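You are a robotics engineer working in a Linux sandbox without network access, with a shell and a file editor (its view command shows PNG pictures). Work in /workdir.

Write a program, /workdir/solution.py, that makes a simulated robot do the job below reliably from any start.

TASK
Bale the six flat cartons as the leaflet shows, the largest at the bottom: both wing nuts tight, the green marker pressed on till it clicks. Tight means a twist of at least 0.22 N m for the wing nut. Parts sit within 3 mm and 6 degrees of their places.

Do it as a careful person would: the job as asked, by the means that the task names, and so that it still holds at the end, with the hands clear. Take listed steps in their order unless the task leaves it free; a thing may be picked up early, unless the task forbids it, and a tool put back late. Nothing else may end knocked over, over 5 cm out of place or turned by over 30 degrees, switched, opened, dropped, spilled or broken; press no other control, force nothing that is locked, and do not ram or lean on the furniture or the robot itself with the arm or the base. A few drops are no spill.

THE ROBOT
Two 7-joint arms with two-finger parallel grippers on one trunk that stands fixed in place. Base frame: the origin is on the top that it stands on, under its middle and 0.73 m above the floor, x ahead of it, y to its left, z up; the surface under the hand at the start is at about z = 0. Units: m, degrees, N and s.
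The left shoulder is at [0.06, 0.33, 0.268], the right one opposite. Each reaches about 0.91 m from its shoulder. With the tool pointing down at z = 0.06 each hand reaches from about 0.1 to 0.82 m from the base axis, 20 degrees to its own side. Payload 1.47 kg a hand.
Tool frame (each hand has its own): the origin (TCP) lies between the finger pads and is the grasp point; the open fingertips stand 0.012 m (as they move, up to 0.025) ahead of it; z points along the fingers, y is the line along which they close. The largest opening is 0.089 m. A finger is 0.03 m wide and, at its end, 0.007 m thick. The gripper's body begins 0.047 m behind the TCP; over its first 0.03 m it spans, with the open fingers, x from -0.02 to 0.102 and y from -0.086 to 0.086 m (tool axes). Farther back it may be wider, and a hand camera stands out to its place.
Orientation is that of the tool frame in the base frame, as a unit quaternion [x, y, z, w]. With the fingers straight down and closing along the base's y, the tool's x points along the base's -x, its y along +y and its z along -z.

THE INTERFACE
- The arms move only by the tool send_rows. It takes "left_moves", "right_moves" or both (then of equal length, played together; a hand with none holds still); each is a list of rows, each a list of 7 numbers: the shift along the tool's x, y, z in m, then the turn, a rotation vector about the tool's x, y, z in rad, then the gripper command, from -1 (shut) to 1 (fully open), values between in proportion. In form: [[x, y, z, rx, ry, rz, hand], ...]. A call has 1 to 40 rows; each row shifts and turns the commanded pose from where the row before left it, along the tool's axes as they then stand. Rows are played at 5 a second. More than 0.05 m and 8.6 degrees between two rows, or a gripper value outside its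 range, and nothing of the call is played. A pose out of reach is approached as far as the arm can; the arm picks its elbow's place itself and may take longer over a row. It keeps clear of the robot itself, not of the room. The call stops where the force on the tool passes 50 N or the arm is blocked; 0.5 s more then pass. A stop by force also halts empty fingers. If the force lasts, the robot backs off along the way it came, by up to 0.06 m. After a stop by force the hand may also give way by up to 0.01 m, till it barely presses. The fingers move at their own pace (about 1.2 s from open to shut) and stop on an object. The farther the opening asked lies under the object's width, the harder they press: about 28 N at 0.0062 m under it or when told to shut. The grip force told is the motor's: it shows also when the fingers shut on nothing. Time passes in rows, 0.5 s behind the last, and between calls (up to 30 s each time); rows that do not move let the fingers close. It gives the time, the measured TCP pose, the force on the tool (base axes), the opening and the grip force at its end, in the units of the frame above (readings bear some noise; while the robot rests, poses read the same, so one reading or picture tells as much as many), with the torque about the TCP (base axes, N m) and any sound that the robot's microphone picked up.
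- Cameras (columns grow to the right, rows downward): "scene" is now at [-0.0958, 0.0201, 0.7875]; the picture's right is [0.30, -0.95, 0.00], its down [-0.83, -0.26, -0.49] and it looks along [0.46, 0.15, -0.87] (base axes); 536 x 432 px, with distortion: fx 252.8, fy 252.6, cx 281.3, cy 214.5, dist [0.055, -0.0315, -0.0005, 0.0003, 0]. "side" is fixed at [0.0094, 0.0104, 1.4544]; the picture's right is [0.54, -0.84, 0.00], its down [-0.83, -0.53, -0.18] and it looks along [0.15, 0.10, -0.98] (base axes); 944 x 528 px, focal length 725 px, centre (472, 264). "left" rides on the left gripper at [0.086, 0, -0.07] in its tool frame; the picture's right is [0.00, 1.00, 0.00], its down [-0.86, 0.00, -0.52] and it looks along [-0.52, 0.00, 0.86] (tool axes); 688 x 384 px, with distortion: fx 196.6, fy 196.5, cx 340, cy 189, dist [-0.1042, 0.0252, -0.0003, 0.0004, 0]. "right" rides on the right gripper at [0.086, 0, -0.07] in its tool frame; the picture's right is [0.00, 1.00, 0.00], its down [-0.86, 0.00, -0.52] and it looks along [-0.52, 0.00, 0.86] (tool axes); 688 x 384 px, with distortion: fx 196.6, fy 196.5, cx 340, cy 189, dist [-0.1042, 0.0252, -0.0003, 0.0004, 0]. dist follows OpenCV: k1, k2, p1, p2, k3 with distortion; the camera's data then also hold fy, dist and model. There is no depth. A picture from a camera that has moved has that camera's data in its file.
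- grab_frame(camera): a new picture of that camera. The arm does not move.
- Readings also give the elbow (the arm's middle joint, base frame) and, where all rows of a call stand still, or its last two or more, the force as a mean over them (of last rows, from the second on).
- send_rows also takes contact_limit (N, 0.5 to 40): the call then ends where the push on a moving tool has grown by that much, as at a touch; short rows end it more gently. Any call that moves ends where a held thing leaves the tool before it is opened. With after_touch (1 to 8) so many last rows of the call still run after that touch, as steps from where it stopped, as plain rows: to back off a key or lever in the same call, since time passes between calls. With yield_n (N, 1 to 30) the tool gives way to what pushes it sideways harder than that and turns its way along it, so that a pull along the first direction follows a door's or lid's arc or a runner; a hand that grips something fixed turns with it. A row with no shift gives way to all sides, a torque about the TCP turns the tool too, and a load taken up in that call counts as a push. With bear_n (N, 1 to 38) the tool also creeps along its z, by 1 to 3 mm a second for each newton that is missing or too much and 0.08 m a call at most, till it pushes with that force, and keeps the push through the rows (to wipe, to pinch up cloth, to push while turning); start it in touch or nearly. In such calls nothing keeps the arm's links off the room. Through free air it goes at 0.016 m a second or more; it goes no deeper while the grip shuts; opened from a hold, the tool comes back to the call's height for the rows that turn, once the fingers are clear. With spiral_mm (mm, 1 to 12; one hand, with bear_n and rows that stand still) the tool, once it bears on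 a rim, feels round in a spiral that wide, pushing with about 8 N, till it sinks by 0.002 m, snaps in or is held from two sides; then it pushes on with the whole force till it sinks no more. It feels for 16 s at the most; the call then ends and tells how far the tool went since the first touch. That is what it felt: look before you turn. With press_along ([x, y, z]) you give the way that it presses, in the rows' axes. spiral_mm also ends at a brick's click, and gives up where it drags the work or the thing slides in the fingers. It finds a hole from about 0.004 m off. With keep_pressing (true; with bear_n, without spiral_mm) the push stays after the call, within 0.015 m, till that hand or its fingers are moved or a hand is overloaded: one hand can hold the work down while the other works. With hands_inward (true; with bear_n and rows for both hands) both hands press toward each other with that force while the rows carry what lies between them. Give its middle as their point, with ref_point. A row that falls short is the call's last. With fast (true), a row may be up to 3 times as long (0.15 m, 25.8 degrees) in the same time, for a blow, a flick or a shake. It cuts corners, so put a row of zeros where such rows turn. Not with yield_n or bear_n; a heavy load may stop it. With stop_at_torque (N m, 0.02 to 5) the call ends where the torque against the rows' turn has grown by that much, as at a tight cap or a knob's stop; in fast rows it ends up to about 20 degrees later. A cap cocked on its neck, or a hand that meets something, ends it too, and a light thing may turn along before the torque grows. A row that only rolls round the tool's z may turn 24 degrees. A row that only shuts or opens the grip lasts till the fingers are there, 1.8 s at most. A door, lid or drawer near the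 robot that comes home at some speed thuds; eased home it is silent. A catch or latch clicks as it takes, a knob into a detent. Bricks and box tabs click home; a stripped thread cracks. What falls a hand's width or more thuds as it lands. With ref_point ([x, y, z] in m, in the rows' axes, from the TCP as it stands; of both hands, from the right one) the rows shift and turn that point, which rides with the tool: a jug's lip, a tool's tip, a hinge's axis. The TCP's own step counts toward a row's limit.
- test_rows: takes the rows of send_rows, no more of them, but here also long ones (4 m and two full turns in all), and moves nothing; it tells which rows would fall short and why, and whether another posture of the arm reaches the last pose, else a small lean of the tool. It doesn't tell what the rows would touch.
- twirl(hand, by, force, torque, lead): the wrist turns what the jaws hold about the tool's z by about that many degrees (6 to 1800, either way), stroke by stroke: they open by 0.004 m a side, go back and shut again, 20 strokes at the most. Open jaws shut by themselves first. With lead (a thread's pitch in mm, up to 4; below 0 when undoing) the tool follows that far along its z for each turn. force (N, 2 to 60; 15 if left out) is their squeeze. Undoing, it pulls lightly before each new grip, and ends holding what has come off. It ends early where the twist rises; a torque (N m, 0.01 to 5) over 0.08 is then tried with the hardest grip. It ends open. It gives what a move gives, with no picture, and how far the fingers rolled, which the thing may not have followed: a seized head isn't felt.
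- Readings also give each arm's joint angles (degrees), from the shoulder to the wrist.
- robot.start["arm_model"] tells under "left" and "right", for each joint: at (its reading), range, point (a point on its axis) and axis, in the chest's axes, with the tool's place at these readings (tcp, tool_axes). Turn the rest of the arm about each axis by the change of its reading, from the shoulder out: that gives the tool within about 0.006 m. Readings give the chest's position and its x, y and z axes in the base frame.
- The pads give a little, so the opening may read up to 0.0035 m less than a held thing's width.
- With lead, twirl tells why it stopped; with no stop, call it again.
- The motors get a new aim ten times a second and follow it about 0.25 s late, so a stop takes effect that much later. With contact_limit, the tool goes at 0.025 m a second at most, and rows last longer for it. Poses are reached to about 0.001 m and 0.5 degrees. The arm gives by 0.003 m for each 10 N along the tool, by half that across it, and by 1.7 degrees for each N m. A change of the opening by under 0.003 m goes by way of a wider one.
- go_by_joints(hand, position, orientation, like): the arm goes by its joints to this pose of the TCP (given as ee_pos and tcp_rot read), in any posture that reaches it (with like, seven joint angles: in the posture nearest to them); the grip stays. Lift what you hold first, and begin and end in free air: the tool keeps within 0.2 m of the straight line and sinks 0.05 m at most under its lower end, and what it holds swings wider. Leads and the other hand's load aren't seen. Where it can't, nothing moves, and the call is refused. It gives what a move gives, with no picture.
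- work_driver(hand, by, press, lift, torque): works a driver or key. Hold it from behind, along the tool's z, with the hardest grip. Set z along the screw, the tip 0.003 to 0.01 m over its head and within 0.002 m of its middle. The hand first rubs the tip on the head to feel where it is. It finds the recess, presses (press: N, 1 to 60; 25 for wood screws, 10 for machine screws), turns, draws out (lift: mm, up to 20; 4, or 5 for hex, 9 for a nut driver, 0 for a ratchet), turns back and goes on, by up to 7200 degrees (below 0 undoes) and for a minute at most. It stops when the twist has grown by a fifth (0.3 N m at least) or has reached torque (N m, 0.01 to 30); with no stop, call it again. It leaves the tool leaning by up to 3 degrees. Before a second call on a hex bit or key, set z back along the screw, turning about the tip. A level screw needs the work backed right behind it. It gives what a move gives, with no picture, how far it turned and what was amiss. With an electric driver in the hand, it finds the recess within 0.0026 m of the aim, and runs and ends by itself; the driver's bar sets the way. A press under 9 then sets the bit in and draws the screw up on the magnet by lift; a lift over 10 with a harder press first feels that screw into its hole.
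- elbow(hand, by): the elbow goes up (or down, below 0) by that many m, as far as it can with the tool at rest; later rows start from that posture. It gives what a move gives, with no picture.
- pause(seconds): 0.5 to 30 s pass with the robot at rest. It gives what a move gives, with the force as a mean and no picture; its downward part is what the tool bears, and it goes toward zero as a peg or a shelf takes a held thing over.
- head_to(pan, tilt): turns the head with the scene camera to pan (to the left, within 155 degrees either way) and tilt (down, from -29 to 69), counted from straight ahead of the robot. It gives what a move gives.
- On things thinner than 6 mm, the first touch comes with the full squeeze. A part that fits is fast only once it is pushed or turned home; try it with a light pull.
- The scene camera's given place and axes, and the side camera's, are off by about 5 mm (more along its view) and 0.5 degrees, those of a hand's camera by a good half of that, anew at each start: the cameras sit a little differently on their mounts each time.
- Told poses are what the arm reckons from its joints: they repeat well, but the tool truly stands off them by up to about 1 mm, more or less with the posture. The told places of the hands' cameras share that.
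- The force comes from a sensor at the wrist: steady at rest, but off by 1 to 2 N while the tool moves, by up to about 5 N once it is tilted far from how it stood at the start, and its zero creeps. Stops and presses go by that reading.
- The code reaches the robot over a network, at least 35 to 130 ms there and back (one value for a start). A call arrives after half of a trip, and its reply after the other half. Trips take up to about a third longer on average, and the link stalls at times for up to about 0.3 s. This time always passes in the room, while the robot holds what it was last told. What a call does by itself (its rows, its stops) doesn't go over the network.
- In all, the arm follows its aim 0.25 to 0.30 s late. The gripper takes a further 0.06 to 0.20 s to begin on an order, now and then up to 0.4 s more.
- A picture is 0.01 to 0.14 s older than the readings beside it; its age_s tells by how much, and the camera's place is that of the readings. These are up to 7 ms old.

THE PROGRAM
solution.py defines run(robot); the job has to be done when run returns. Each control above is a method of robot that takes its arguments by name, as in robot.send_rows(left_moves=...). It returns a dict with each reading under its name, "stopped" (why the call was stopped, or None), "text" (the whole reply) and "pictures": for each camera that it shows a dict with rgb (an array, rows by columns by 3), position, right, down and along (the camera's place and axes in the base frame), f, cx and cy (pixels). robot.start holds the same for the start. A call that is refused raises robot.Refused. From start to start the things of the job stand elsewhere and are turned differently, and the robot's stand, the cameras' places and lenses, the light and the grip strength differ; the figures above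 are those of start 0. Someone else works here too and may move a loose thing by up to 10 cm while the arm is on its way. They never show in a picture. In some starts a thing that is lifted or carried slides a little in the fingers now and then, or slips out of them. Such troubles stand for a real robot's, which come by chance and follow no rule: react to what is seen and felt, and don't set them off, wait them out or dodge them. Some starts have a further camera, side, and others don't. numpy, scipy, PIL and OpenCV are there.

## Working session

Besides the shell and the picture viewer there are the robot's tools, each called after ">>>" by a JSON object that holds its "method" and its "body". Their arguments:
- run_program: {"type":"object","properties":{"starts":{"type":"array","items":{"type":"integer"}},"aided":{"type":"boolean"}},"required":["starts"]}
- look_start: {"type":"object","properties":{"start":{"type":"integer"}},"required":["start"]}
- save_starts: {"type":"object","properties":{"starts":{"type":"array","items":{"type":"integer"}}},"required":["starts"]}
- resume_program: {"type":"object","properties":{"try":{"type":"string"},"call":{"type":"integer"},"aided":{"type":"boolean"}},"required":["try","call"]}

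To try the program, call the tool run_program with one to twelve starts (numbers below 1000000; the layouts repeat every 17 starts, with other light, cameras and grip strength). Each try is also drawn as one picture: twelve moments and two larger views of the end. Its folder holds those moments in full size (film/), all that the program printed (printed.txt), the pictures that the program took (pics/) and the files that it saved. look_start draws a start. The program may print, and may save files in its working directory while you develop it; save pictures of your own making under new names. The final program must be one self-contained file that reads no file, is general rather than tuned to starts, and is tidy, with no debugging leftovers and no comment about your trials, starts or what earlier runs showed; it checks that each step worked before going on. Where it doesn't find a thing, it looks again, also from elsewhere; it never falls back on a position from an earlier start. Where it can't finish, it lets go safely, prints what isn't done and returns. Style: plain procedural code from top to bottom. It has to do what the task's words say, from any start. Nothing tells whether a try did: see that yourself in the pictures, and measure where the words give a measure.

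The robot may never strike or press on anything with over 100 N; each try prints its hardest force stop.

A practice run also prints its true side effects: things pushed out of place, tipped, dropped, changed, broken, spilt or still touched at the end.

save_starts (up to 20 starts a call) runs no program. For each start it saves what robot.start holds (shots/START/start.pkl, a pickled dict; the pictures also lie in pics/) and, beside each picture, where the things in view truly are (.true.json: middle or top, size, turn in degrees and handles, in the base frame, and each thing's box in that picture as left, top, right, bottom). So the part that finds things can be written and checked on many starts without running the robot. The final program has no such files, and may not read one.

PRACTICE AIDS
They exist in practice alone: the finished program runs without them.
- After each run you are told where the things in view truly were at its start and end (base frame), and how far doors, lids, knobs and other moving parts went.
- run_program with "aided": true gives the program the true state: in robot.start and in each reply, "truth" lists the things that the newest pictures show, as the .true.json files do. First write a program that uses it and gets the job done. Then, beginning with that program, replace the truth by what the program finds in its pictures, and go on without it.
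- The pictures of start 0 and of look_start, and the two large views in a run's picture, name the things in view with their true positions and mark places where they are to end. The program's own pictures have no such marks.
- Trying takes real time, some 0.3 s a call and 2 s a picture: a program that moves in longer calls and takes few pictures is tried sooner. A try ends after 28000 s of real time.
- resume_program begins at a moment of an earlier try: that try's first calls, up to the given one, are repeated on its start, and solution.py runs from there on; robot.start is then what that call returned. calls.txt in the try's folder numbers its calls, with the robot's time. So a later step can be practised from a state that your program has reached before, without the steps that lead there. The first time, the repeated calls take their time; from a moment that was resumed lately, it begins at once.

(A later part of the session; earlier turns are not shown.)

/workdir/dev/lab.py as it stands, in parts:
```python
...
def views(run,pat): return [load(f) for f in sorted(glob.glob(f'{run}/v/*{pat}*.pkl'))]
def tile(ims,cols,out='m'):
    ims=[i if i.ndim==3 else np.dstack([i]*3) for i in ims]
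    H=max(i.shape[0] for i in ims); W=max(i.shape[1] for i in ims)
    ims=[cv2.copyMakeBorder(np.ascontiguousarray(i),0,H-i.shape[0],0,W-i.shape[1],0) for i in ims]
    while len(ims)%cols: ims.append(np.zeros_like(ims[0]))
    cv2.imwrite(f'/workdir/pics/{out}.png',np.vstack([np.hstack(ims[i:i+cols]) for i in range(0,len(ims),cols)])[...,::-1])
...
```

```bash
cd /workdir && cat src/4_steps.py
```

```text
# ---------------------------------------------------------------- getting to know the table

def remember(kind, places):
    """Note where the loose things of a kind lie; they are obstacles too."""
    job.loose[kind] = list(places)
    job.blocks[kind] = [block(place, place[2], SIZES[kind][:2], SIZES[kind][3]) for place in places]


def fix_board(board):
    job.board = np.asarray(board, float)
    job.blocks['board'] = [block(board, board[2], BOARD_SIZE, BOARD_TOP)]
    job.blocks['studs'] = [block(xy, 0, (0.008, 0.008), STUD_TOP) for xy in on_board(STUDS)]


def survey():
    """Look the table over from high up."""
    views = []
    for hand, yaw, stations in (('left', 90, (0.44, 0.22)), ('right', -90, (-0.27, -0.07, 0.13))):
        use(hand)
        for y in stations:
            travel(hand, spot((0.35, y), HIGH, yaw), OPEN)
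            views.append(look(hand))
    return views


def calibrate(hand):
    """Learn from the board how this hand's camera is mounted and how its readings stand off."""
    use(hand)
    _, (touch,), _ = choose([(hand, [spot(xy, BOARD_TOP + tip_reach(0), bearing(hand, xy) + 180)], 0)
                             for xy in on_board([[0, 0], [0, -0.04], [0, 0.04]])], skip=('board',))
    travel(hand, shifted(touch, [0, 0, 0.012]), 0)
    if not feel(hand, shifted(touch, [0, 0, -0.012]), 3):
        raise Trouble('the board is not where it was seen')
    bot.offset[hand] = np.array([0, 0, measured(hand)[2] - touch[2]])
    bot.aim[hand] = measured(hand)
    views = []
    for wrist, aside in ((45, (0, 0.04)), (135, (-0.04, 0)), (225, (0, -0.04)), (315, (0.02, 0))):
        xy = within_reach(hand, job.board[:2] + aside, high=0.66)
        travel(hand, spot(xy, 0.17, bearing(hand, xy) + wrist), OPEN)
        views.append(look(hand))
    fit_mount(hand, views)


# ---------------------------------------------------------------- taking and fitting parts

LEANS = ((0, 0.0), (20, 0.003), (-20, 0.003))


def grasps(kind, place):
    """The ways to take a thing, as (spot, opening)."""
    both_ways = (place[2], place[2] + 180)
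    if kind == 'post':
        return [(spot(place, 0.060, yaw), 0.032) for yaw in range(0, 360, 15)]
    if kind == 'marker':
        return [(spot(place, 0.029 + higher, yaw, (0, lean)), 0.042) for yaw in range(0, 360, 15) for lean, higher in LEANS]
    if kind == 'nut':
        return [(spot(place, 0.028 + higher, yaw + off, (0, lean)), 0.036)
                for yaw in both_ways for off in (0, -18, 18) for lean, higher in LEANS]
    if kind == 'bar':
        return [(spot(place[:2] - off * heading(yaw), 0.028, yaw), width)
                for yaw in both_ways for off in (0.02, 0.032) for width in (0.05, 0.041)]
    return [(spot(place, RACK_FLOOR + CARTONS[kind][0] - 0.001, yaw), 0.028) for yaw in both_ways]


def holds(hand, kind):
    return -0.004 < opening(hand) - SIZES[kind][1] < 0.003


def plan_grasp(kind, hands):
    """The best way to take any loose thing of a kind: its place, the others' places, hand, spot and opening."""
    places, plans = job.loose[kind], []
    for place in places:
        others = [other for other in places if other is not place]
        remember(kind, others)
        plans += [(merit(hand, [grasp, shifted(grasp, [0, 0, 0.07])], width), place, others, hand, grasp, width)
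                  for hand in hands for grasp, width in grasps(kind, place)]
    remember(kind, places)
    score, *plan = max(plans, key=lambda plan: plan[0])
    if score == -np.inf:
        raise Trouble(f'no hand can get at the {kind}')
    return plan


def take(kind, goals):
    """Pick up a thing with a hand that also reaches one of the goals. Returns the hand and the grasp's height."""
    hands = [hand for hand in HANDS if any(strain(hand, goal) < 1 for goal in goals)]
    for attempt in range(8):
        if not job.loose[kind]:
            search(kind)
        place, others, hand, grasp, width = plan_grasp(kind, hands)
        hover = shifted(grasp, [0, 0, 0.07])
        use(hand)
        travel(hand, hover, width)
        seen = locate(kind, look(hand), place)
        remember(kind, others if seen is None else [seen] + others)
        if seen is None or np.linalg.norm(seen[:2] - place[:2]) > 0.004 or abs(seen[2] - place[2]) > 4:
            continue
        grasp = spot(seen[:2] + turned(grasp[:2] - place[:2], seen[2] - place[2]), grasp[2], grasp[3] + seen[2] - place[2], grasp[4:])
        move(hand, shifted(grasp, [0, 0, 0.045]))
        if not feel(hand, grasp, 5):
            height = measured(hand)[2]
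            grip(hand, 0)
            if holds(hand, kind):
                remember(kind, others)
                bot.load[hand] = (body(SIZES[kind], seen) - grasp[:3]) @ axes_of(grasp)
                return hand, height
        grip(hand, width)
        rise(hand, hover[2])
    raise Trouble(f'the {kind} could not be picked up')


def fit(hand, kind, target, yaws, drop, rim, seat):
    """Carry the held part over its target and lower it past the rim to the seat.

    drop is how far the part's underside is below the TCP.
    """
    lean = bot.aim[hand][4:]
    _, (over,), _ = choose([(hand, [spot(target, rim + drop + 0.025, yaw, lean)], opening(hand)) for yaw in yaws])
    travel(hand, over)
    middle = held(kind, look(hand), drop)
    for count, nudge in enumerate(np.array([[0, 0], [0, 0], [3, 0], [-3, 0], [0, 3], [0, -3], [6, 0], [-6, 0]]) / 1000):
        if not holds(hand, kind):
            raise Slipped('it is no longer in the fingers')
        goal = spot(target + turned(nudge - middle, over[3]), rim + drop, over[3], lean)
        halfway = goal[2] - (rim - seat) / 2
        move(hand, shifted(goal, [0, 0, 0.008]))
        feel(hand, at_height(goal, seat + drop - 0.006), 3)
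        if measured(hand)[2] > goal[2] - 0.002 and count == 0:
            drop, before = max(drop, measured(hand)[2] - rim), middle
            middle = held(kind, look(hand), drop)
            if np.linalg.norm(middle - before) > 0.0015:
                rise(hand, rim + drop + 0.008)
                continue
        if measured(hand)[2] > seat + drop + 0.003:
            press(hand, 8, spiral_mm=4)
        if measured(hand)[2] < halfway:
            return
        rise(hand, rim + drop + 0.008)
        middle = held(kind, look(hand), drop)
    raise Trouble(f'the {kind} does not go on')


def let_go(hand, width):
    grip(hand, width)
    bot.load.clear()
    rise(hand, bot.aim[hand][2] + 0.05)


EVERY_WAY = range(0, 360, 15)


def set_post(hole):
    hand, height = take('post', [spot(hole, 0.11, yaw) for yaw in EVERY_WAY])
    drop = height - POST_FOOT
    rise(hand, height + 0.04, step=0.015)
    fit(hand, 'post', hole, EVERY_WAY, drop, BOARD_TOP, POST_FOOT)
    let_go(hand, 0.032)
    job.blocks.setdefault('posts', []).append(block(hole, 0, (0.014, 0.014), POST_TOP))


def laying_spot(kind, level, yaw, slope, pitch, width, bite, ahead):
    """The hand's spot when a carton stands on its near edge and its far edge lies on the lower finger."""
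    short = CARTONS[kind][0]
    out = np.r_[heading(job.board[2]), 0]
    up = np.array([0, 0, 1.0])
    (cos_s, sin_s), (cos_p, sin_p) = heading(slope), heading(pitch)
    edge = np.r_[job.board[:2], level] + out * (ahead - short / 2) + short * (out * cos_s + up * sin_s)
    tcp = edge + (up * cos_p - out * sin_p) * width / 2 + (out * cos_p + up * sin_p) * (tip_reach(width) - bite)
    return spot(tcp, tcp[2], yaw, (90 - pitch) * heading(job.board[2] + 90 - yaw))


def lay_carton(kind, level):
    """Stand a carton on the pile by its near edge and lower its far edge on the opening fingers."""
    short, long = CARTONS[kind]
    ahead = 0.005 if kind == 'large' else 0.012
    stands = [laying_spot(kind, level, job.board[2] + side, 50, 50, CARTON_THICK, 0.026, ahead) for side in (90, -90)]
    hand, height = take(kind, stands)
    stand = min(stands, key=lambda place: strain(hand, place))
    rise(hand, height + 0.06, step=0.02)
    travel(hand, shifted(stand, [*0.02 * heading(job.board[2]), 0.11]))
    if not holds(hand, kind):
        raise Slipped('it is no longer in the fingers')
    for aside in (0, 0.005, -0.005, 0.01, -0.01):
        shift = aside * heading(job.board[2] + 90)
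        move(hand, shifted(stand, [*(shift + 0.008 * heading(job.board[2])), 0.06]))
        feel(hand, shifted(stand, [*shift, 0.0005]), 4)
        if measured(hand)[2] < stand[2] + 0.012:
            break
    else:
        raise Trouble('the carton does not go down between the studs')
    last_slope, path = np.degrees(np.arcsin(0.021 / short)), []
    for share in np.arange(1, 17) / 16:
        width = CARTON_THICK + (0.085 - CARTON_THICK) * min(1, 1.15 * share)
        place = laying_spot(kind, level, stand[3], 50 + (last_slope - 50) * share, 50 + 13 * share ** 1.5, width,
                            0.026 - 0.006 * share, ahead - 0.005 * share)
        path.append((shifted(place, shift), width))
    play(hand, path)
    bot.load.clear()
    move(hand, shifted(bot.aim[hand], -0.035 * axes_of(bot.aim[hand])[:, 2]), step=0.005)
    rise(hand, 0.15)


def push_edge(kind, level, side):
    """Push a carton's edge in to its line with the shut fingers; side is the edge's outward normal on the board."""
    side = np.array(side, float)
    line_at = side * (np.array(CARTONS[kind]) / 2 + 0.0065)
    z, options = level + 0.002 + tip_reach(0), []
    for along in ((0.0,) if side[0] else (0.045, -0.045)):
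        inner = line_at + [along, 0]
        for yaw in job.board[2] + yaw_of(side) + np.array([90, -90]):
            options += [(hand, [spot(on_board(inner + 0.02 * side), z, yaw), spot(on_board(inner), z, yaw)], 0) for hand in HANDS]
    hand, (outer, inner) = choose(options, skip=('board', 'pile'))[:2]
    use(hand)
    travel(hand, shifted(outer, [0, 0, 0.014]), 0)
    if not feel(hand, outer, 3):
        feel(hand, inner, 5)
        move(hand, shifted(bot.aim[hand], 0.2 * (outer - inner)[:2]))
    rise(hand, z + 0.03)


def view_of_pile():
    hand = bot.busy
    xy = within_reach(hand, job.board, high=0.68)
    _, (over,) = choose([(hand, [spot(xy, 0.21, job.board[2] + side)], OPEN) for side in (90, -90)])[:2]
    travel(hand, over, OPEN)
    return look(hand)


def square_carton(kind, level):
    for attempt in range(5):
        out = overhang(kind, level, view_of_pile())
        sides = [side for side in out if out[side] > (0.0012 if attempt == 0 else 0.0018)]
        if not sides:
            job.blocks['pile'] = [block(job.board, job.board[2], CARTONS['large'], level + CARTON_THICK)]
            return
        for side in sides:
            push_edge(kind, level, side)
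    raise Trouble(f'a {kind} carton does not lie in the middle')


def set_bar():
    yaws = job.board[2] + np.array([90, -90])
    hand, drop = take('bar', [spot(job.board, 0.15, yaw) for yaw in yaws])
    rise(hand, drop + 0.03, step=0.01)
    fit(hand, 'bar', job.board[:2], yaws, drop, STUD_TOP, STACK_TOP)
    let_go(hand, 0.05)
    job.blocks['bale'] = [block(job.board, job.board[2] + 90, BAR_SIZE, BAR_TOP)]


def twist(hand):
    return bot.reading[hand + '_moment'][2]


def screw(hand, start, to_tight):
    """Turn a nut down by half turns, from the spot where its wings lie between the fingers.

    It stops just short of the bar, or goes on till it is tight. Returns the spot to go on from.
    """
    lowest = BAR_TOP + 0.028
    for stroke in range(30):
        if not to_tight and start[2] < lowest + 0.002:
            return start
        move(hand, start, 0.062)
        slack = twist(hand)
        grip(hand, 0)
        if not holds(hand, 'nut'):
            raise Trouble('the wing nut is not between the fingers')
        if roll(hand, -180, PITCH / 2, stop_at_torque=0.25):
            while roll_of(hand, bot.aim[hand]) > 20 and twist(hand) - slack < TIGHT:
                roll(hand, -5, rest=4)
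            if twist(hand) - slack >= TIGHT:
                grip(hand, 0.062)
                return None
        grip(hand, 0.062)
        start = spot(start, max(start[2] - PITCH / 2, lowest), bot.aim[hand][3] + 180)
    raise Trouble('a wing nut does not get tight')


def start_nut(stud):
    """Put a nut on a stud and catch its thread. Returns the hand and the spot to go on from."""
    hand, drop = take('nut', [spot(stud, 0.15, yaw) for yaw in EVERY_WAY])
    rise(hand, drop + 0.03, step=0.015)
    fit(hand, 'nut', stud, [bearing(hand, stud) + 290], drop, STUD_TOP, BAR_TOP + 0.008)
    bot.load.clear()
    start = spot(stud, BAR_TOP + 0.008 + 0.028, bot.aim[hand][3])
    for stroke in range(2):
        grip(hand, 0.062)
        move(hand, start)
        grip(hand, 0)
        roll(hand, -180, bear_n=4)
    grip(hand, 0.062)
    return hand, shifted(start, [0, 0, -PITCH])


def set_marker():
    hand, drop = take('marker', [spot(job.board, 0.15, yaw) for yaw in EVERY_WAY])
    rise(hand, drop + 0.03, step=0.015)
    bot.sounds.clear()
    fit(hand, 'marker', job.board[:2], EVERY_WAY, drop, STACK_TOP + PIN_TOP, BAR_TOP)
    for force in (8, 12, 16):
        if not bot.sounds:
            press(hand, force)
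    let_go(hand, 0.046)
    if not bot.sounds:
        raise Trouble('the marker did not click')


def again(step, *arguments):
    """Do a step, and do it anew if the part slips away."""
    for attempt in range(4):
        try:
            return step(*arguments)
        except Slipped as slip:
            bot.load.clear()
            rise(bot.busy, 0.2)
            take_stock(survey())
    raise Trouble('the part keeps slipping out of the fingers')


def bale():
    for hand in HANDS:
        raise_elbow(hand, spot(PARK[hand], HIGH, bearing(hand, PARK[hand]) + 180))
    take_stock(survey())
    for hand in HANDS:
        calibrate(hand)
    for hole in sorted(on_board(HOLES), key=lambda hole: radius_of('left', hole)):
        again(set_post, hole)
    for count, kind in enumerate(['large', 'large', 'medium', 'medium', 'small', 'small']):
        again(lay_carton, kind, BOARD_TOP + count * CARTON_THICK)
        square_carton(kind, BOARD_TOP + count * CARTON_THICK)
    again(set_bar)
    first, second = on_board(STUDS)
    first_hand, resume = again(start_nut, first)
    resume = screw(first_hand, resume, False)
    rise(first_hand, 0.16)
    hand, start = again(start_nut, second)
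    screw(hand, start, True)
    rise(hand, 0.16)
    if resume is not None:
        use(first_hand)
        travel(first_hand, at_height(resume, 0.15), 0.062)
        screw(first_hand, resume, True)
        rise(first_hand, 0.16)
    again(set_marker)


def run(robot):
    bot.robot, bot.reading = robot, robot.start
    for hand in HANDS:
        bot.offset[hand], bot.mount[hand] = np.zeros(3), np.zeros(6)
        bot.aim[hand], bot.width[hand] = measured(hand), opening(hand)
    job.blocks['robot'] = [block(xy, 0, (0.09, 0.09), 0.3) for xy in (*SHOULDER.values(), (0, 0))]
    job.blocks['robot'] += [block(xy, 0, (0.11, 0.11), 0.015) for xy in SHOULDER.values()]
    try:
        bale()
    except (Trouble, robot.Refused) as trouble:
        print('Not finished:', trouble)
        raise
    for hand in HANDS:
        park(hand)
```

```bash
cd /workdir && cat dev/wrap.py && cat dev/stubs.py && cat dev/lab.py && cat dev/t2.py && cat dev/x2.py && cat dev/dry.py && ls runs | tail -40
```

```text
# ================= DEV WRAPPER (not part of the final program) =================
import pickle, functools, traceback, time, os
np.set_printoptions(precision=4, suppress=True, linewidth=220)
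DEV = SimpleNamespace(log=open('log.txt', 'w'), truth=[], n=0, tag='x', calls=0, stack=[], events=[])
def L(*a):
    print(f"{DEV.calls:4d} {bot.reading['clock'] if bot.reading else 0:7.1f}", '  ' * len(DEV.stack), *a, file=DEV.log, flush=True)
NAMES = {'post': 'guide post', 'bar': 'press bar', 'nut': 'wing nut', 'marker': 'bale marker', 'large': 'large flat', 'medium': 'medium flat', 'small': 'small flat', 'leaflet': 'leaflet'}
def T(kind, truth=None):
    return [t for t in (DEV.truth if truth is None else truth) if NAMES[kind] in t['name']]
def nearest(kind, p):
    ts = T(kind)
    return min(ts, key=lambda t: np.linalg.norm(np.array(t['centre'][:len(p)]) - p)) if ts else None
def brief(t):
    return t and (t['centre'], t['yaw'], t['tilt'])
def measured_of(r, h):
    old = bot.reading; bot.reading = r; m = measured(h)[3:].round().astype(int).tolist(); bot.reading = old; return m
class Spy:
    def __init__(self, robot): self.r = robot; self.Refused = robot.Refused; self.start = robot.start
    def __getattr__(self, name):
        def call(**kw):
            r = getattr(self.r, name)(**kw); DEV.calls += 1
            t = r.get('truth')
            if t is not None: DEV.truth = t['things'] if isinstance(t, dict) else t
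            if name in ('send_rows', 'go_by_joints', 'elbow'):
                h = kw.get('hand') or ('left' if 'left_moves' in kw else 'right')
                opt = {k: v for k, v in kw.items() if not k.endswith('moves') and name == 'send_rows'}
                heard = [l for l in r['text'].split('\n') if l.startswith('heard')]
                L('.', h[0], len(kw.get(h + '_moves', [])), opt or (name if name != 'send_rows' else ''), r[h + '_ee_pos'], 'a', measured_of(r, h), 'w', r[h + '_opening'], 'F', r[h + '_contact_force'], 'Mz', r[h + '_moment'][2], 'J', np.round(r[h + '_joint angles']).astype(int).tolist(), (r['stopped'] or '')[:75].replace('stopped in ', '').replace('the force on the tool changed', 'TOUCH'), heard or '')
                short = [l for l in r['text'].split('\n') if 'short' in l]
                if short: L('SHORT', short); DEV.events.append((DEV.calls, short[0][:200]))
                if heard or (r['stopped'] and not any(k in r['stopped'] for k in ('changed by', 'torque grew', 'it sank'))):
                    DEV.events.append((DEV.calls, '/'.join(DEV.stack[1:3]), (r['stopped'] or '').split(':')[1][:30] if r['stopped'] else '', *heard))
            return r
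        return call
def traced(name, show=True):
    f = globals()[name]
    @functools.wraps(f)
    def g(*a, **k):
        args = ' '.join(str(x) for x in a if isinstance(x, (str, float, int, tuple)) or (isinstance(x, np.ndarray) and x.size < 7))
        L('>', name, args); DEV.stack.append(name + ':' + ''.join(x for x in a if isinstance(x, str)))
        try:
            r = f(*a, **k)
        except Exception as e:
            DEV.stack.pop(); L('!', name, repr(e)); raise
        DEV.stack.pop()
        if show and r is not None: L('<', name, r)
        return r
    globals()[name] = g
_look = look
def look(hand):
    v = _look(hand); DEV.n += 1
    tag = DEV.stack[-1].replace(':', '_') if DEV.stack else 'x'
    d = dict(vars(v)); d.update(truth=DEV.truth, mount=bot.mount[hand].copy(), offset=bot.offset[hand].copy(), board=job.board, opening=opening(hand), stack=list(DEV.stack), call=DEV.calls)
    d['rgb'] = cv2.imencode('.png', v.rgb)[1]
    os.makedirs('v', exist_ok=True); pickle.dump(d, open(f'v/{DEV.n:03d}_{tag}.pkl', 'wb')); v.truth = DEV.truth
    L('look', DEV.n, tag)
    return v
#STUBS
for _n in ('calibrate', 'set_post', 'lay_carton', 'square_carton', 'push_edge', 'set_bar', 'start_nut', 'screw', 'set_marker', 'take', 'fit', 'locate', 'held', 'overhang', 'search', 'bale'):
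    if _n in globals(): traced(_n)
traced('survey', False)
_run = run
def run(robot):
    try:
        _run(Spy(robot))
    except Exception as e:
        print(traceback.format_exc(), file=DEV.log, flush=True); print('EXC', repr(e)[:200], DEV.calls)
    print('events', DEV.events)
def tplace(t): return np.array([*t['centre'][:2], t['yaw']])
def is_loose(kind, t):
    if job.board is None: return True
    q = np.abs(turned(np.array(t['centre'][:2]) - job.board[:2], -job.board[2]))
    return not (q[0] < 0.12 and q[1] < 0.145)
def take_stock(views):
    truth = {(t['name'], tuple(t['centre'])): t for v in views for t in v.truth}.values()
    if job.board is None:
        fix_board([*(np.mean([t['centre'][:2] for t in T('post', truth)], 0) + [0.07, 0.285]), 0])
        job.blocks['holder'] = [block(job.board[:2] - [0.07, 0.285], 0, (0.09, 0.09), 0.022)]
        t = (T('leaflet', truth) or [dict(centre=[0.6, job.board[1]], yaw=-90)])[0]; out = heading(t['yaw'] + 90)
        job.blocks['leaflet'] = [block(np.array(t['centre'][:2]) + out * (k * 0.17 / 6 / 2), t['yaw'] + 90, (0.193 - k * 0.17 / 6, 0.42), 0.265 * (k + 1) / 6) for k in range(6)]
        job.blocks['wall'] = [block((0.83, 0), 0, (0.2, 3), 1.0)]
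    for kind in ('post', 'bar', 'nut', 'marker', *CARTONS):
        remember(kind, sorted([tplace(t) * [1, 1, kind not in ('post', 'marker')] for t in T(kind, truth) if is_loose(kind, t)], key=lambda p: p[1]))
        L('stock', kind, [brief(t) for t in T(kind, truth)])
def search(kind):
    take_stock(survey())
    if not job.loose[kind]: raise Trouble('no ' + kind)
def fit_mount(hand, views):
    L('offset', bot.offset[hand])
def locate(kind, view, place):
    t = nearest(kind, place[:2]); L('truth', brief(t))
    if t is None or np.linalg.norm(tplace(t)[:2] - place[:2]) > 0.12 or not is_loose(kind, t): return None
    if np.linalg.norm(tplace(t)[:2] - place[:2]) > 0.004: DEV.events.append((DEV.calls, kind, 'moved', (tplace(t) - place).round(3).tolist()))
    if t['tilt'] > 20 and kind not in CARTONS or t['tilt'] < 70 and kind in CARTONS: raise Trouble(kind + ' lies wrong ' + str(brief(t)))
    return np.array([*t['centre'][:2], 0 if kind in ('post', 'marker') else place[2] + wrap(t['yaw'] - place[2], 180)])
def held(kind, view, drop):
    t = nearest(kind, view.place[:3]); rel = np.r_[turned(np.array(t['centre'][:2]) - view.place[:2], -view.place[3]), t['centre'][2] - view.place[2]]
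    L('truth held', brief(t), rel, round(wrap(t['yaw'] - view.place[3], 180), 1))
    return rel[:2]
def overhang(kind, level, view):
    t = max([t for t in T(kind) if not is_loose(kind, t)], key=lambda t: t['centre'][2]); L('truth', brief(t)); d = np.array(t['centre'][:2]) - job.board[:2]
    if t['tilt'] > 5 or abs(t['centre'][2] - level - 0.0035) > 0.004: raise Trouble('carton lies wrong ' + str(brief(t)))
    e = abs(np.radians(wrap(t['yaw'] - 90, 180))) * 0.03
    return {(0, 1): d[1], (0, -1): -d[1], (1, 0): d[0] + e * (d[0] > 0), (-1, 0): -d[0] + e * (d[0] <= 0)}
import pickle,glob,sys,os,time,json
exec(''.join(open(f).read() for f in sorted(glob.glob('/workdir/src/*.py'))))
np.set_printoptions(precision=3,suppress=True,linewidth=200)
for h in HANDS: bot.mount[h]=np.zeros(6); bot.offset[h]=np.zeros(3)
NAMES = {'post': 'guide post', 'bar': 'press bar', 'nut': 'wing nut', 'marker': 'bale marker', 'large': 'large flat', 'medium': 'medium flat', 'small': 'small flat', 'leaflet': 'leaflet'}
def T(kind,truth): return [t for t in truth if NAMES[kind] in t['name']]
def load(f):
    v=SimpleNamespace(**pickle.load(open(f,'rb'))); v.rgb=cv2.imdecode(v.rgb,1); v.file=f; return prepare(v)
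def views(run,pat): return [load(f) for f in sorted(glob.glob(f'{run}/v/*{pat}*.pkl'))]
def tile(ims,cols,out='m'):
    ims=[i if i.ndim==3 else np.dstack([i]*3) for i in ims]
    H=max(i.shape[0] for i in ims); W=max(i.shape[1] for i in ims)
    ims=[cv2.copyMakeBorder(np.ascontiguousarray(i),0,H-i.shape[0],0,W-i.shape[1],0) for i in ims]
    while len(ims)%cols: ims.append(np.zeros_like(ims[0]))
    cv2.imwrite(f'/workdir/pics/{out}.png',np.vstack([np.hstack(ims[i:i+cols]) for i in range(0,len(ims),cols)])[...,::-1])
def poly(im,v,pts,col=(255,0,255),sc=1,closed=True):
    pts=np.asarray(pts,float); q=np.vstack([np.linspace(a,b,12) for a,b in zip(pts,np.roll(pts,-1,0))][:None if closed else -1])
    cv2.polylines(im,[np.round(((project(v,q)+.5)*sc-.5)*16).astype(np.int32)],False,col,1,cv2.LINE_AA,4)
def drawblock(im,v,b,col=(255,0,255),sc=1):
    c=b[:2]+turned(np.array([[1,1],[1,-1],[-1,-1],[-1,1]])*b[3:5]/2,b[2])
    poly(im,v,at_level(c,0),col,sc); poly(im,v,at_level(c,b[5]),col,sc)
    for p in c: poly(im,v,[[*p,0],[*p,b[5]]],col,sc)
RUNS=sorted(glob.glob('/workdir/runs/026_*'))+sorted(glob.glob('/workdir/runs/025_*'))
def alltruth(vs): return list({(t['name'],tuple(np.round(np.array(t['centre'])/0.004))):t for v in vs for t in v.truth}.values())
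def boardof(tr): return np.r_[np.mean([t['centre'][:2] for t in T('post',tr)],0)+[.07,.285],0]

def tplace(t,k):
    p=np.array([*t['centre'][:2],t['yaw']])
    if k=='leaflet': p[2]+=90; p[:2]-=0.0965*heading(p[2])
    if k=='large' and abs(t['tilt']-92)<1.5: p[1]-=0.003
    return p
def setup(r,cal=True):
    for h in HANDS: bot.mount[h]=np.zeros(6); bot.offset[h]=np.zeros(3)
    vs=views(r,'survey')[:5]; rk=views(r,'rack')[:3]; tr=alltruth(vs+rk); B=boardof(tr); balance(vs); job.blocks.clear()
    job.blocks['robot']=[block(xy, 0, (0.11, 0.11), 0.3) for xy in (*SHOULDER.values(), (0, 0))]; job.blocks['wall']=[block((0.83,0),0,(0.2,3),1)]
    fix_board(B+[0.003,-0.002,0.3]); bs={}
    if cal:
        for h in HANDS:
            cv=views(r,'calibrate_'+h); bot.offset[h]=cv[0].offset*[0,0,1]; bs[h]=(fit_mount(h,cv)-B,bot.fit)
        for h in HANDS: bot.offset[h][:2]=bs[h][0][:2]
    fix_board(B)
    return vs,rk,tr,B,bs
exec(open('/workdir/dev/lab.py').read())
def err(p,ts,k):
    d=min([p-t for t in ts],key=lambda d:np.hypot(*d[:2])) if ts else np.ones(3)
    return (f"({d[0]*1000:.1f},{d[1]*1000:.1f},{wrap(d[2],180) if k not in('post','marker') else 0:.0f})" if np.hypot(*d[:2])<0.02 else f"@{p[0]:.2f},{p[1]:.2f}")
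cells=grid(np.arange(0.0,0.8,CELL),np.arange(-0.55,0.8,CELL))
for r in RUNS[int(sys.argv[1])::2]:
    vs,rk,tr,B,bs=setup(r)
    print(r[-7:],'A',*[f"{h[0]} {(b[0]*[1000,1000,1]).round(2)} n{len(b[1])} med {np.median(b[1]):.2f} max {b[1].max():.1f} m {(bot.mount[h]*[1e3,1e3,1e3,57,57,57]).round(1)}" for h,b in bs.items()])
    for k in ('leaflet','nut','large','medium','small'):
        use_=rk if k in CARTONS else vs
        if not use_: continue
        ts=[tplace(t,k) for t in T(k,tr)]; o=[]
        for c in candidates(use_,k,cells,2*WANTED[k][0]+1):
            p,s=settle(use_,k,c,0.008); o.append(f"{s:.2f}"+err(p,ts,k))
            if k=='leaflet' and 'leaflet' not in job.blocks: job.blocks['leaflet']=[block(p[:2]+0.0965*heading(p[2]),p[2],(0.193,0.42),0.2)]
        print(r[-7:],k,' '.join(o))
        if k=='leaflet':
            job.blocks['holder']=[block(B[:2]-[.07,.285],0,(.09,.09),.02)]; job.blocks['rack']=[block(B[:2]+[0,.29],0,(.22,.2),.02)]
def bale():
    rng = np.random.default_rng()
    for hand in HANDS:
        raise_elbow(hand, spot(PARK[hand], HIGH, bearing(hand, PARK[hand]) + 180))
    views = survey(); take_stock(views)
    DEV.stack.append('rack'); use('left')
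    for y in (0.37, 0.29, 0.21):
        xy = within_reach('left', job.board[:2] + [-0.03, y], low=0.22)
        travel('left', spot(xy, HIGH, 180), OPEN); views.append(look('left'))
    DEV.stack.pop()
    take_stock(views)
    if not T('leaflet', [t for v in views for t in v.truth]): print('no leaflet truth')
    for hand in HANDS[::-1]:
        calibrate(hand)
    for kind in ('post', 'post', 'bar', 'nut', 'nut', 'marker', 'large', 'large', 'medium', 'small'):
        DEV.stack.append('take_' + kind)
        place, others, hand, grasp, width = plan_grasp(kind, HANDS)
        use(hand)
        travel(hand, shifted(grasp, [*rng.normal(0, 0.003, 2), 0.07, rng.normal(0, 2)]), width)
        v = look(hand); locate(kind, v, place)
        job.loose[kind] = others
        job.blocks['x' + kind] = job.blocks.get('x' + kind, []) + job.blocks[kind]
        DEV.stack.pop()
# offline planning check: perfect kinematics, no physics
import glob,json,sys,pickle,traceback
src=''.join(open(f).read() for f in sorted(glob.glob('/workdir/src/*.py'))); exec(src)
np.set_printoptions(precision=3,suppress=True,linewidth=200)
def layout(s):
    ts={}
    for f in glob.glob(f'/workdir/shots/{s}/pics/*.true.json'):
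        d=json.load(open(f)); d=d['things'] if isinstance(d,dict) else d
        for t in d: ts[(t['name'],tuple(t.get('centre',[])))]=t
    return list(ts.values())
NAMES = {'post': 'guide post', 'bar': 'press bar', 'nut': 'wing nut', 'marker': 'bale marker', 'large': 'large flat', 'medium': 'medium flat', 'small': 'small flat', 'leaflet': 'leaflet'}
def T(kind): return [t for t in TR if NAMES[kind] in t['name']]
def tplace(t): return np.array([*t['centre'][:2], t['yaw']])
LOG=[]; W={'left':0,'right':0}
def play(hand,path,**o):
    if not path: return
    st=max(strain(hand,p) for p,w in path)
    if st>1.02: LOG.append(f'STRAIN {st:.2f} {hand} {[f.name for f in traceback.extract_stack()[-5:-1]]}')
    bot.aim[hand]=path[-1][0].copy(); bot.width[hand]=path[-1][1]; N[0]+=len(path)
def measured(hand): return bot.aim[hand].copy()
def opening(hand): return max(bot.width[hand],0.0)
def holds(h,k): return True
def look(hand): return SimpleNamespace(hand=hand,place=measured(hand))
def feel(hand,goal,force):
    move(hand,goal); return traceback.extract_stack()[-2].name=='calibrate'
def raise_elbow(hand,goal): bot.aim[hand]=goal
def fit_mount(*a): pass
def locate(kind,view,place): return place
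def held(*a): return np.zeros(2)
CNT=[0]
def overhang(*a):
    CNT[0]+=1
    return {k:0.004*(CNT[0]%2) for k in ((0,1),(0,-1),(1,0),(-1,0))}
def screw(hand,start,t): move(hand,start,0.062); return None if t else start
def press(hand,f,**o): bot.sounds.append('x')
def take_stock(views):
    B=np.mean([t['centre'][:2] for t in T('post')],0)+[.07,.285]; fix_board([*B,0])
    job.blocks['holder'] = [block(job.board[:2] - [0.07, 0.285], 0, (0.09, 0.09), 0.022)]
    t=(T('leaflet') or [dict(centre=[0.6,0.33],yaw=-90)])[0]; out = heading(t['yaw'] + 90)
    job.blocks['leaflet'] = [block(np.array(t['centre'][:2]) + out * (k * 0.17 / 6 / 2), t['yaw'] + 90, (0.193 - k * 0.17 / 6, 0.42), 0.265 * (k + 1) / 6) for k in range(6)]
    job.blocks['wall'] = [block((0.83, 0), 0, (0.2, 3), 1.0)]
    for kind in ('post','bar','nut','marker'): remember(kind,[tplace(t)*[1,1,kind not in('post','marker')] for t in T(kind)])
    for kind,ys in (('small',(.206,.274)),('medium',(.24,.342)),('large',(.304,.372))): remember(kind,[np.array([B[0],B[1]+y,0]) for y in ys])
_choose=choose
def choose(options,skip=()):
    r=_choose(options,skip); room=clearance(r[1],hand_points(r[0],r[2]),skip); fr=traceback.extract_stack()
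    st=max(strain(r[0],p) for p in r[1])
    if room<0.005 or r[1][0][5] or st>.9: LOG.append(f'{fr[-3].name}/{fr[-2].name} {r[0]} {r[1][0]} room {room:.4f} strain {st:.2f}')
    return r
_plan=plan_grasp
def plan_grasp(kind,hands):
    r=_plan(kind,hands); all_=job.loose[kind]; remember(kind,r[1]); room=clearance([r[3]],hand_points(r[2],r[4])); remember(kind,all_); st=strain(r[2],r[3])
    if room<0.005 or r[3][5] or st>.9: LOG.append(f'grasp {kind} {r[2]} {r[3]} room {room:.4f} strain {st:.2f}')
    return r
class R:
    Refused=KeyError
if __name__=='__main__':
  for s in map(int,sys.argv[1:]) if len(sys.argv)>1 else range(17):
    TR=layout(s); job.blocks.clear(); bot.load.clear(); job.loose.clear(); job.board=None; LOG.clear(); N=[0]; CNT[0]=0
    bot.reading={h+k:v for h in HANDS for k,v in (('_elbow',[0,0,1]),('_joint angles',[0]*7))}
    for h in HANDS: bot.aim[h]=spot(PARK[h],HIGH,0); bot.width[h]=OPEN
    R.start=bot.reading
    try: run(R); res='ok'
    except Exception as e: res=repr(e)+str([f.name for f in traceback.extract_tb(e.__traceback__)][2:])
    print(s,res,N); 
    for l in dict.fromkeys(LOG): print('    ',l)
002_start0
003_start0
004_start0
005_start0
006_start0
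007_start0
008_start0
009_start0
010_start0
011_start0
012_start0
013_start0
014_start0
015_start0
016_start0
017_start0
018_start0
019_start0
020_start0
021_start0
022_start1
023_start1
024_start1
025_start11
025_start2
025_start6
026_start17
026_start18
026_start19
026_start20
026_start21
026_start22
026_start23
026_start24
026_start25
026_start26
026_start27
026_start28
027_start28
028_start28
```

```bash
cd /workdir && ls runs/026_start17/v runs/025_start11/v | head -120; cat dev/mont.py; cat > dev/v1.py <<'E'
exec(open('/workdir/dev/lab.py').read())
r=sys.argv[1]; vs=[]
for p in sys.argv[3:]: vs+=views('/workdir/runs/'+r,p)
print([os.path.basename(v.file) for v in vs])
tile([v.rgb for v in vs],int(sys.argv[2]))
E
python dev/v1.py 026_start17 3 survey rack 009_
```

```text
runs/025_start11/v:
001_survey_.pkl
002_survey_.pkl
003_survey_.pkl
004_survey_.pkl
005_survey_.pkl
006_calibrate_right.pkl
007_calibrate_right.pkl
008_calibrate_right.pkl
009_calibrate_right.pkl
010_calibrate_left.pkl
011_calibrate_left.pkl
012_calibrate_left.pkl
013_calibrate_left.pkl
014_take_post.pkl
015_fit_leftpost.pkl
016_take_post.pkl
017_fit_leftpost.pkl
018_take_post.pkl
019_fit_leftpost.pkl
020_take_post.pkl
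021_fit_leftpost.pkl
022_take_large.pkl
023_square_carton_large.pkl
024_square_carton_large.pkl
025_take_large.pkl
026_square_carton_large.pkl
027_square_carton_large.pkl
028_take_medium.pkl
029_square_carton_medium.pkl
030_square_carton_medium.pkl
031_take_medium.pkl
032_square_carton_medium.pkl
033_square_carton_medium.pkl
034_take_small.pkl
035_square_carton_small.pkl
036_square_carton_small.pkl
037_take_small.pkl
038_square_carton_small.pkl
039_square_carton_small.pkl
040_take_bar.pkl
041_fit_rightbar.pkl
042_take_nut.pkl
043_fit_rightnut.pkl
044_take_nut.pkl
045_fit_leftnut.pkl
046_take_marker.pkl
047_fit_rightmarker.pkl

runs/026_start17/v:
001_survey_.pkl
002_survey_.pkl
003_survey_.pkl
004_survey_.pkl
005_survey_.pkl
006_rack.pkl
007_rack.pkl
008_rack.pkl
009_calibrate_left.pkl
010_calibrate_left.pkl
011_calibrate_left.pkl
012_calibrate_left.pkl
013_calibrate_right.pkl
014_calibrate_right.pkl
015_calibrate_right.pkl
016_calibrate_right.pkl
017_take_post.pkl
018_take_post.pkl
import sys,pickle,numpy as np,cv2
# usage: mont.py out cols scale [crop=x0,y0,x1,y1] files...
out,cols,sc=sys.argv[1],int(sys.argv[2]),float(sys.argv[3]); fs=sys.argv[4:]; crop=None
if fs[0].startswith('crop='): crop=[int(v) for v in fs[0][5:].split(',')]; fs=fs[1:]
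ims=[]
for f in fs:
    if f.endswith('.pkl'):
        im=pickle.load(open(f,'rb'))['rgb']
        if im.ndim<3: im=cv2.imdecode(im,1)
        im=im[...,::-1]
    else: im=cv2.imread(f)
    if crop: im=im[crop[1]:crop[3],crop[0]:crop[2]]
    im=cv2.resize(np.ascontiguousarray(im),None,fx=sc,fy=sc,interpolation=cv2.INTER_CUBIC if sc>1 else cv2.INTER_AREA)
    cv2.putText(im,'/'.join(p for p in f[:-4].split('/')[-3:] if p not in('v','runs')),(3,12),0,0.4,(0,255,255),1); ims.append(im)
H=max(i.shape[0] for i in ims); W=max(i.shape[1] for i in ims)
ims=[cv2.copyMakeBorder(i,0,H-i.shape[0],0,W-i.shape[1],0) for i in ims]
while len(ims)%cols: ims.append(np.zeros_like(ims[0]))
cv2.imwrite('/workdir/pics/'+out+'.png',np.vstack([np.hstack(ims[i:i+cols]) for i in range(0,len(ims),cols)]))
['001_survey_.pkl', '002_survey_.pkl', '003_survey_.pkl', '004_survey_.pkl', '005_survey_.pkl', '006_rack.pkl', '007_rack.pkl', '008_rack.pkl', '009_calibrate_left.pkl']
```

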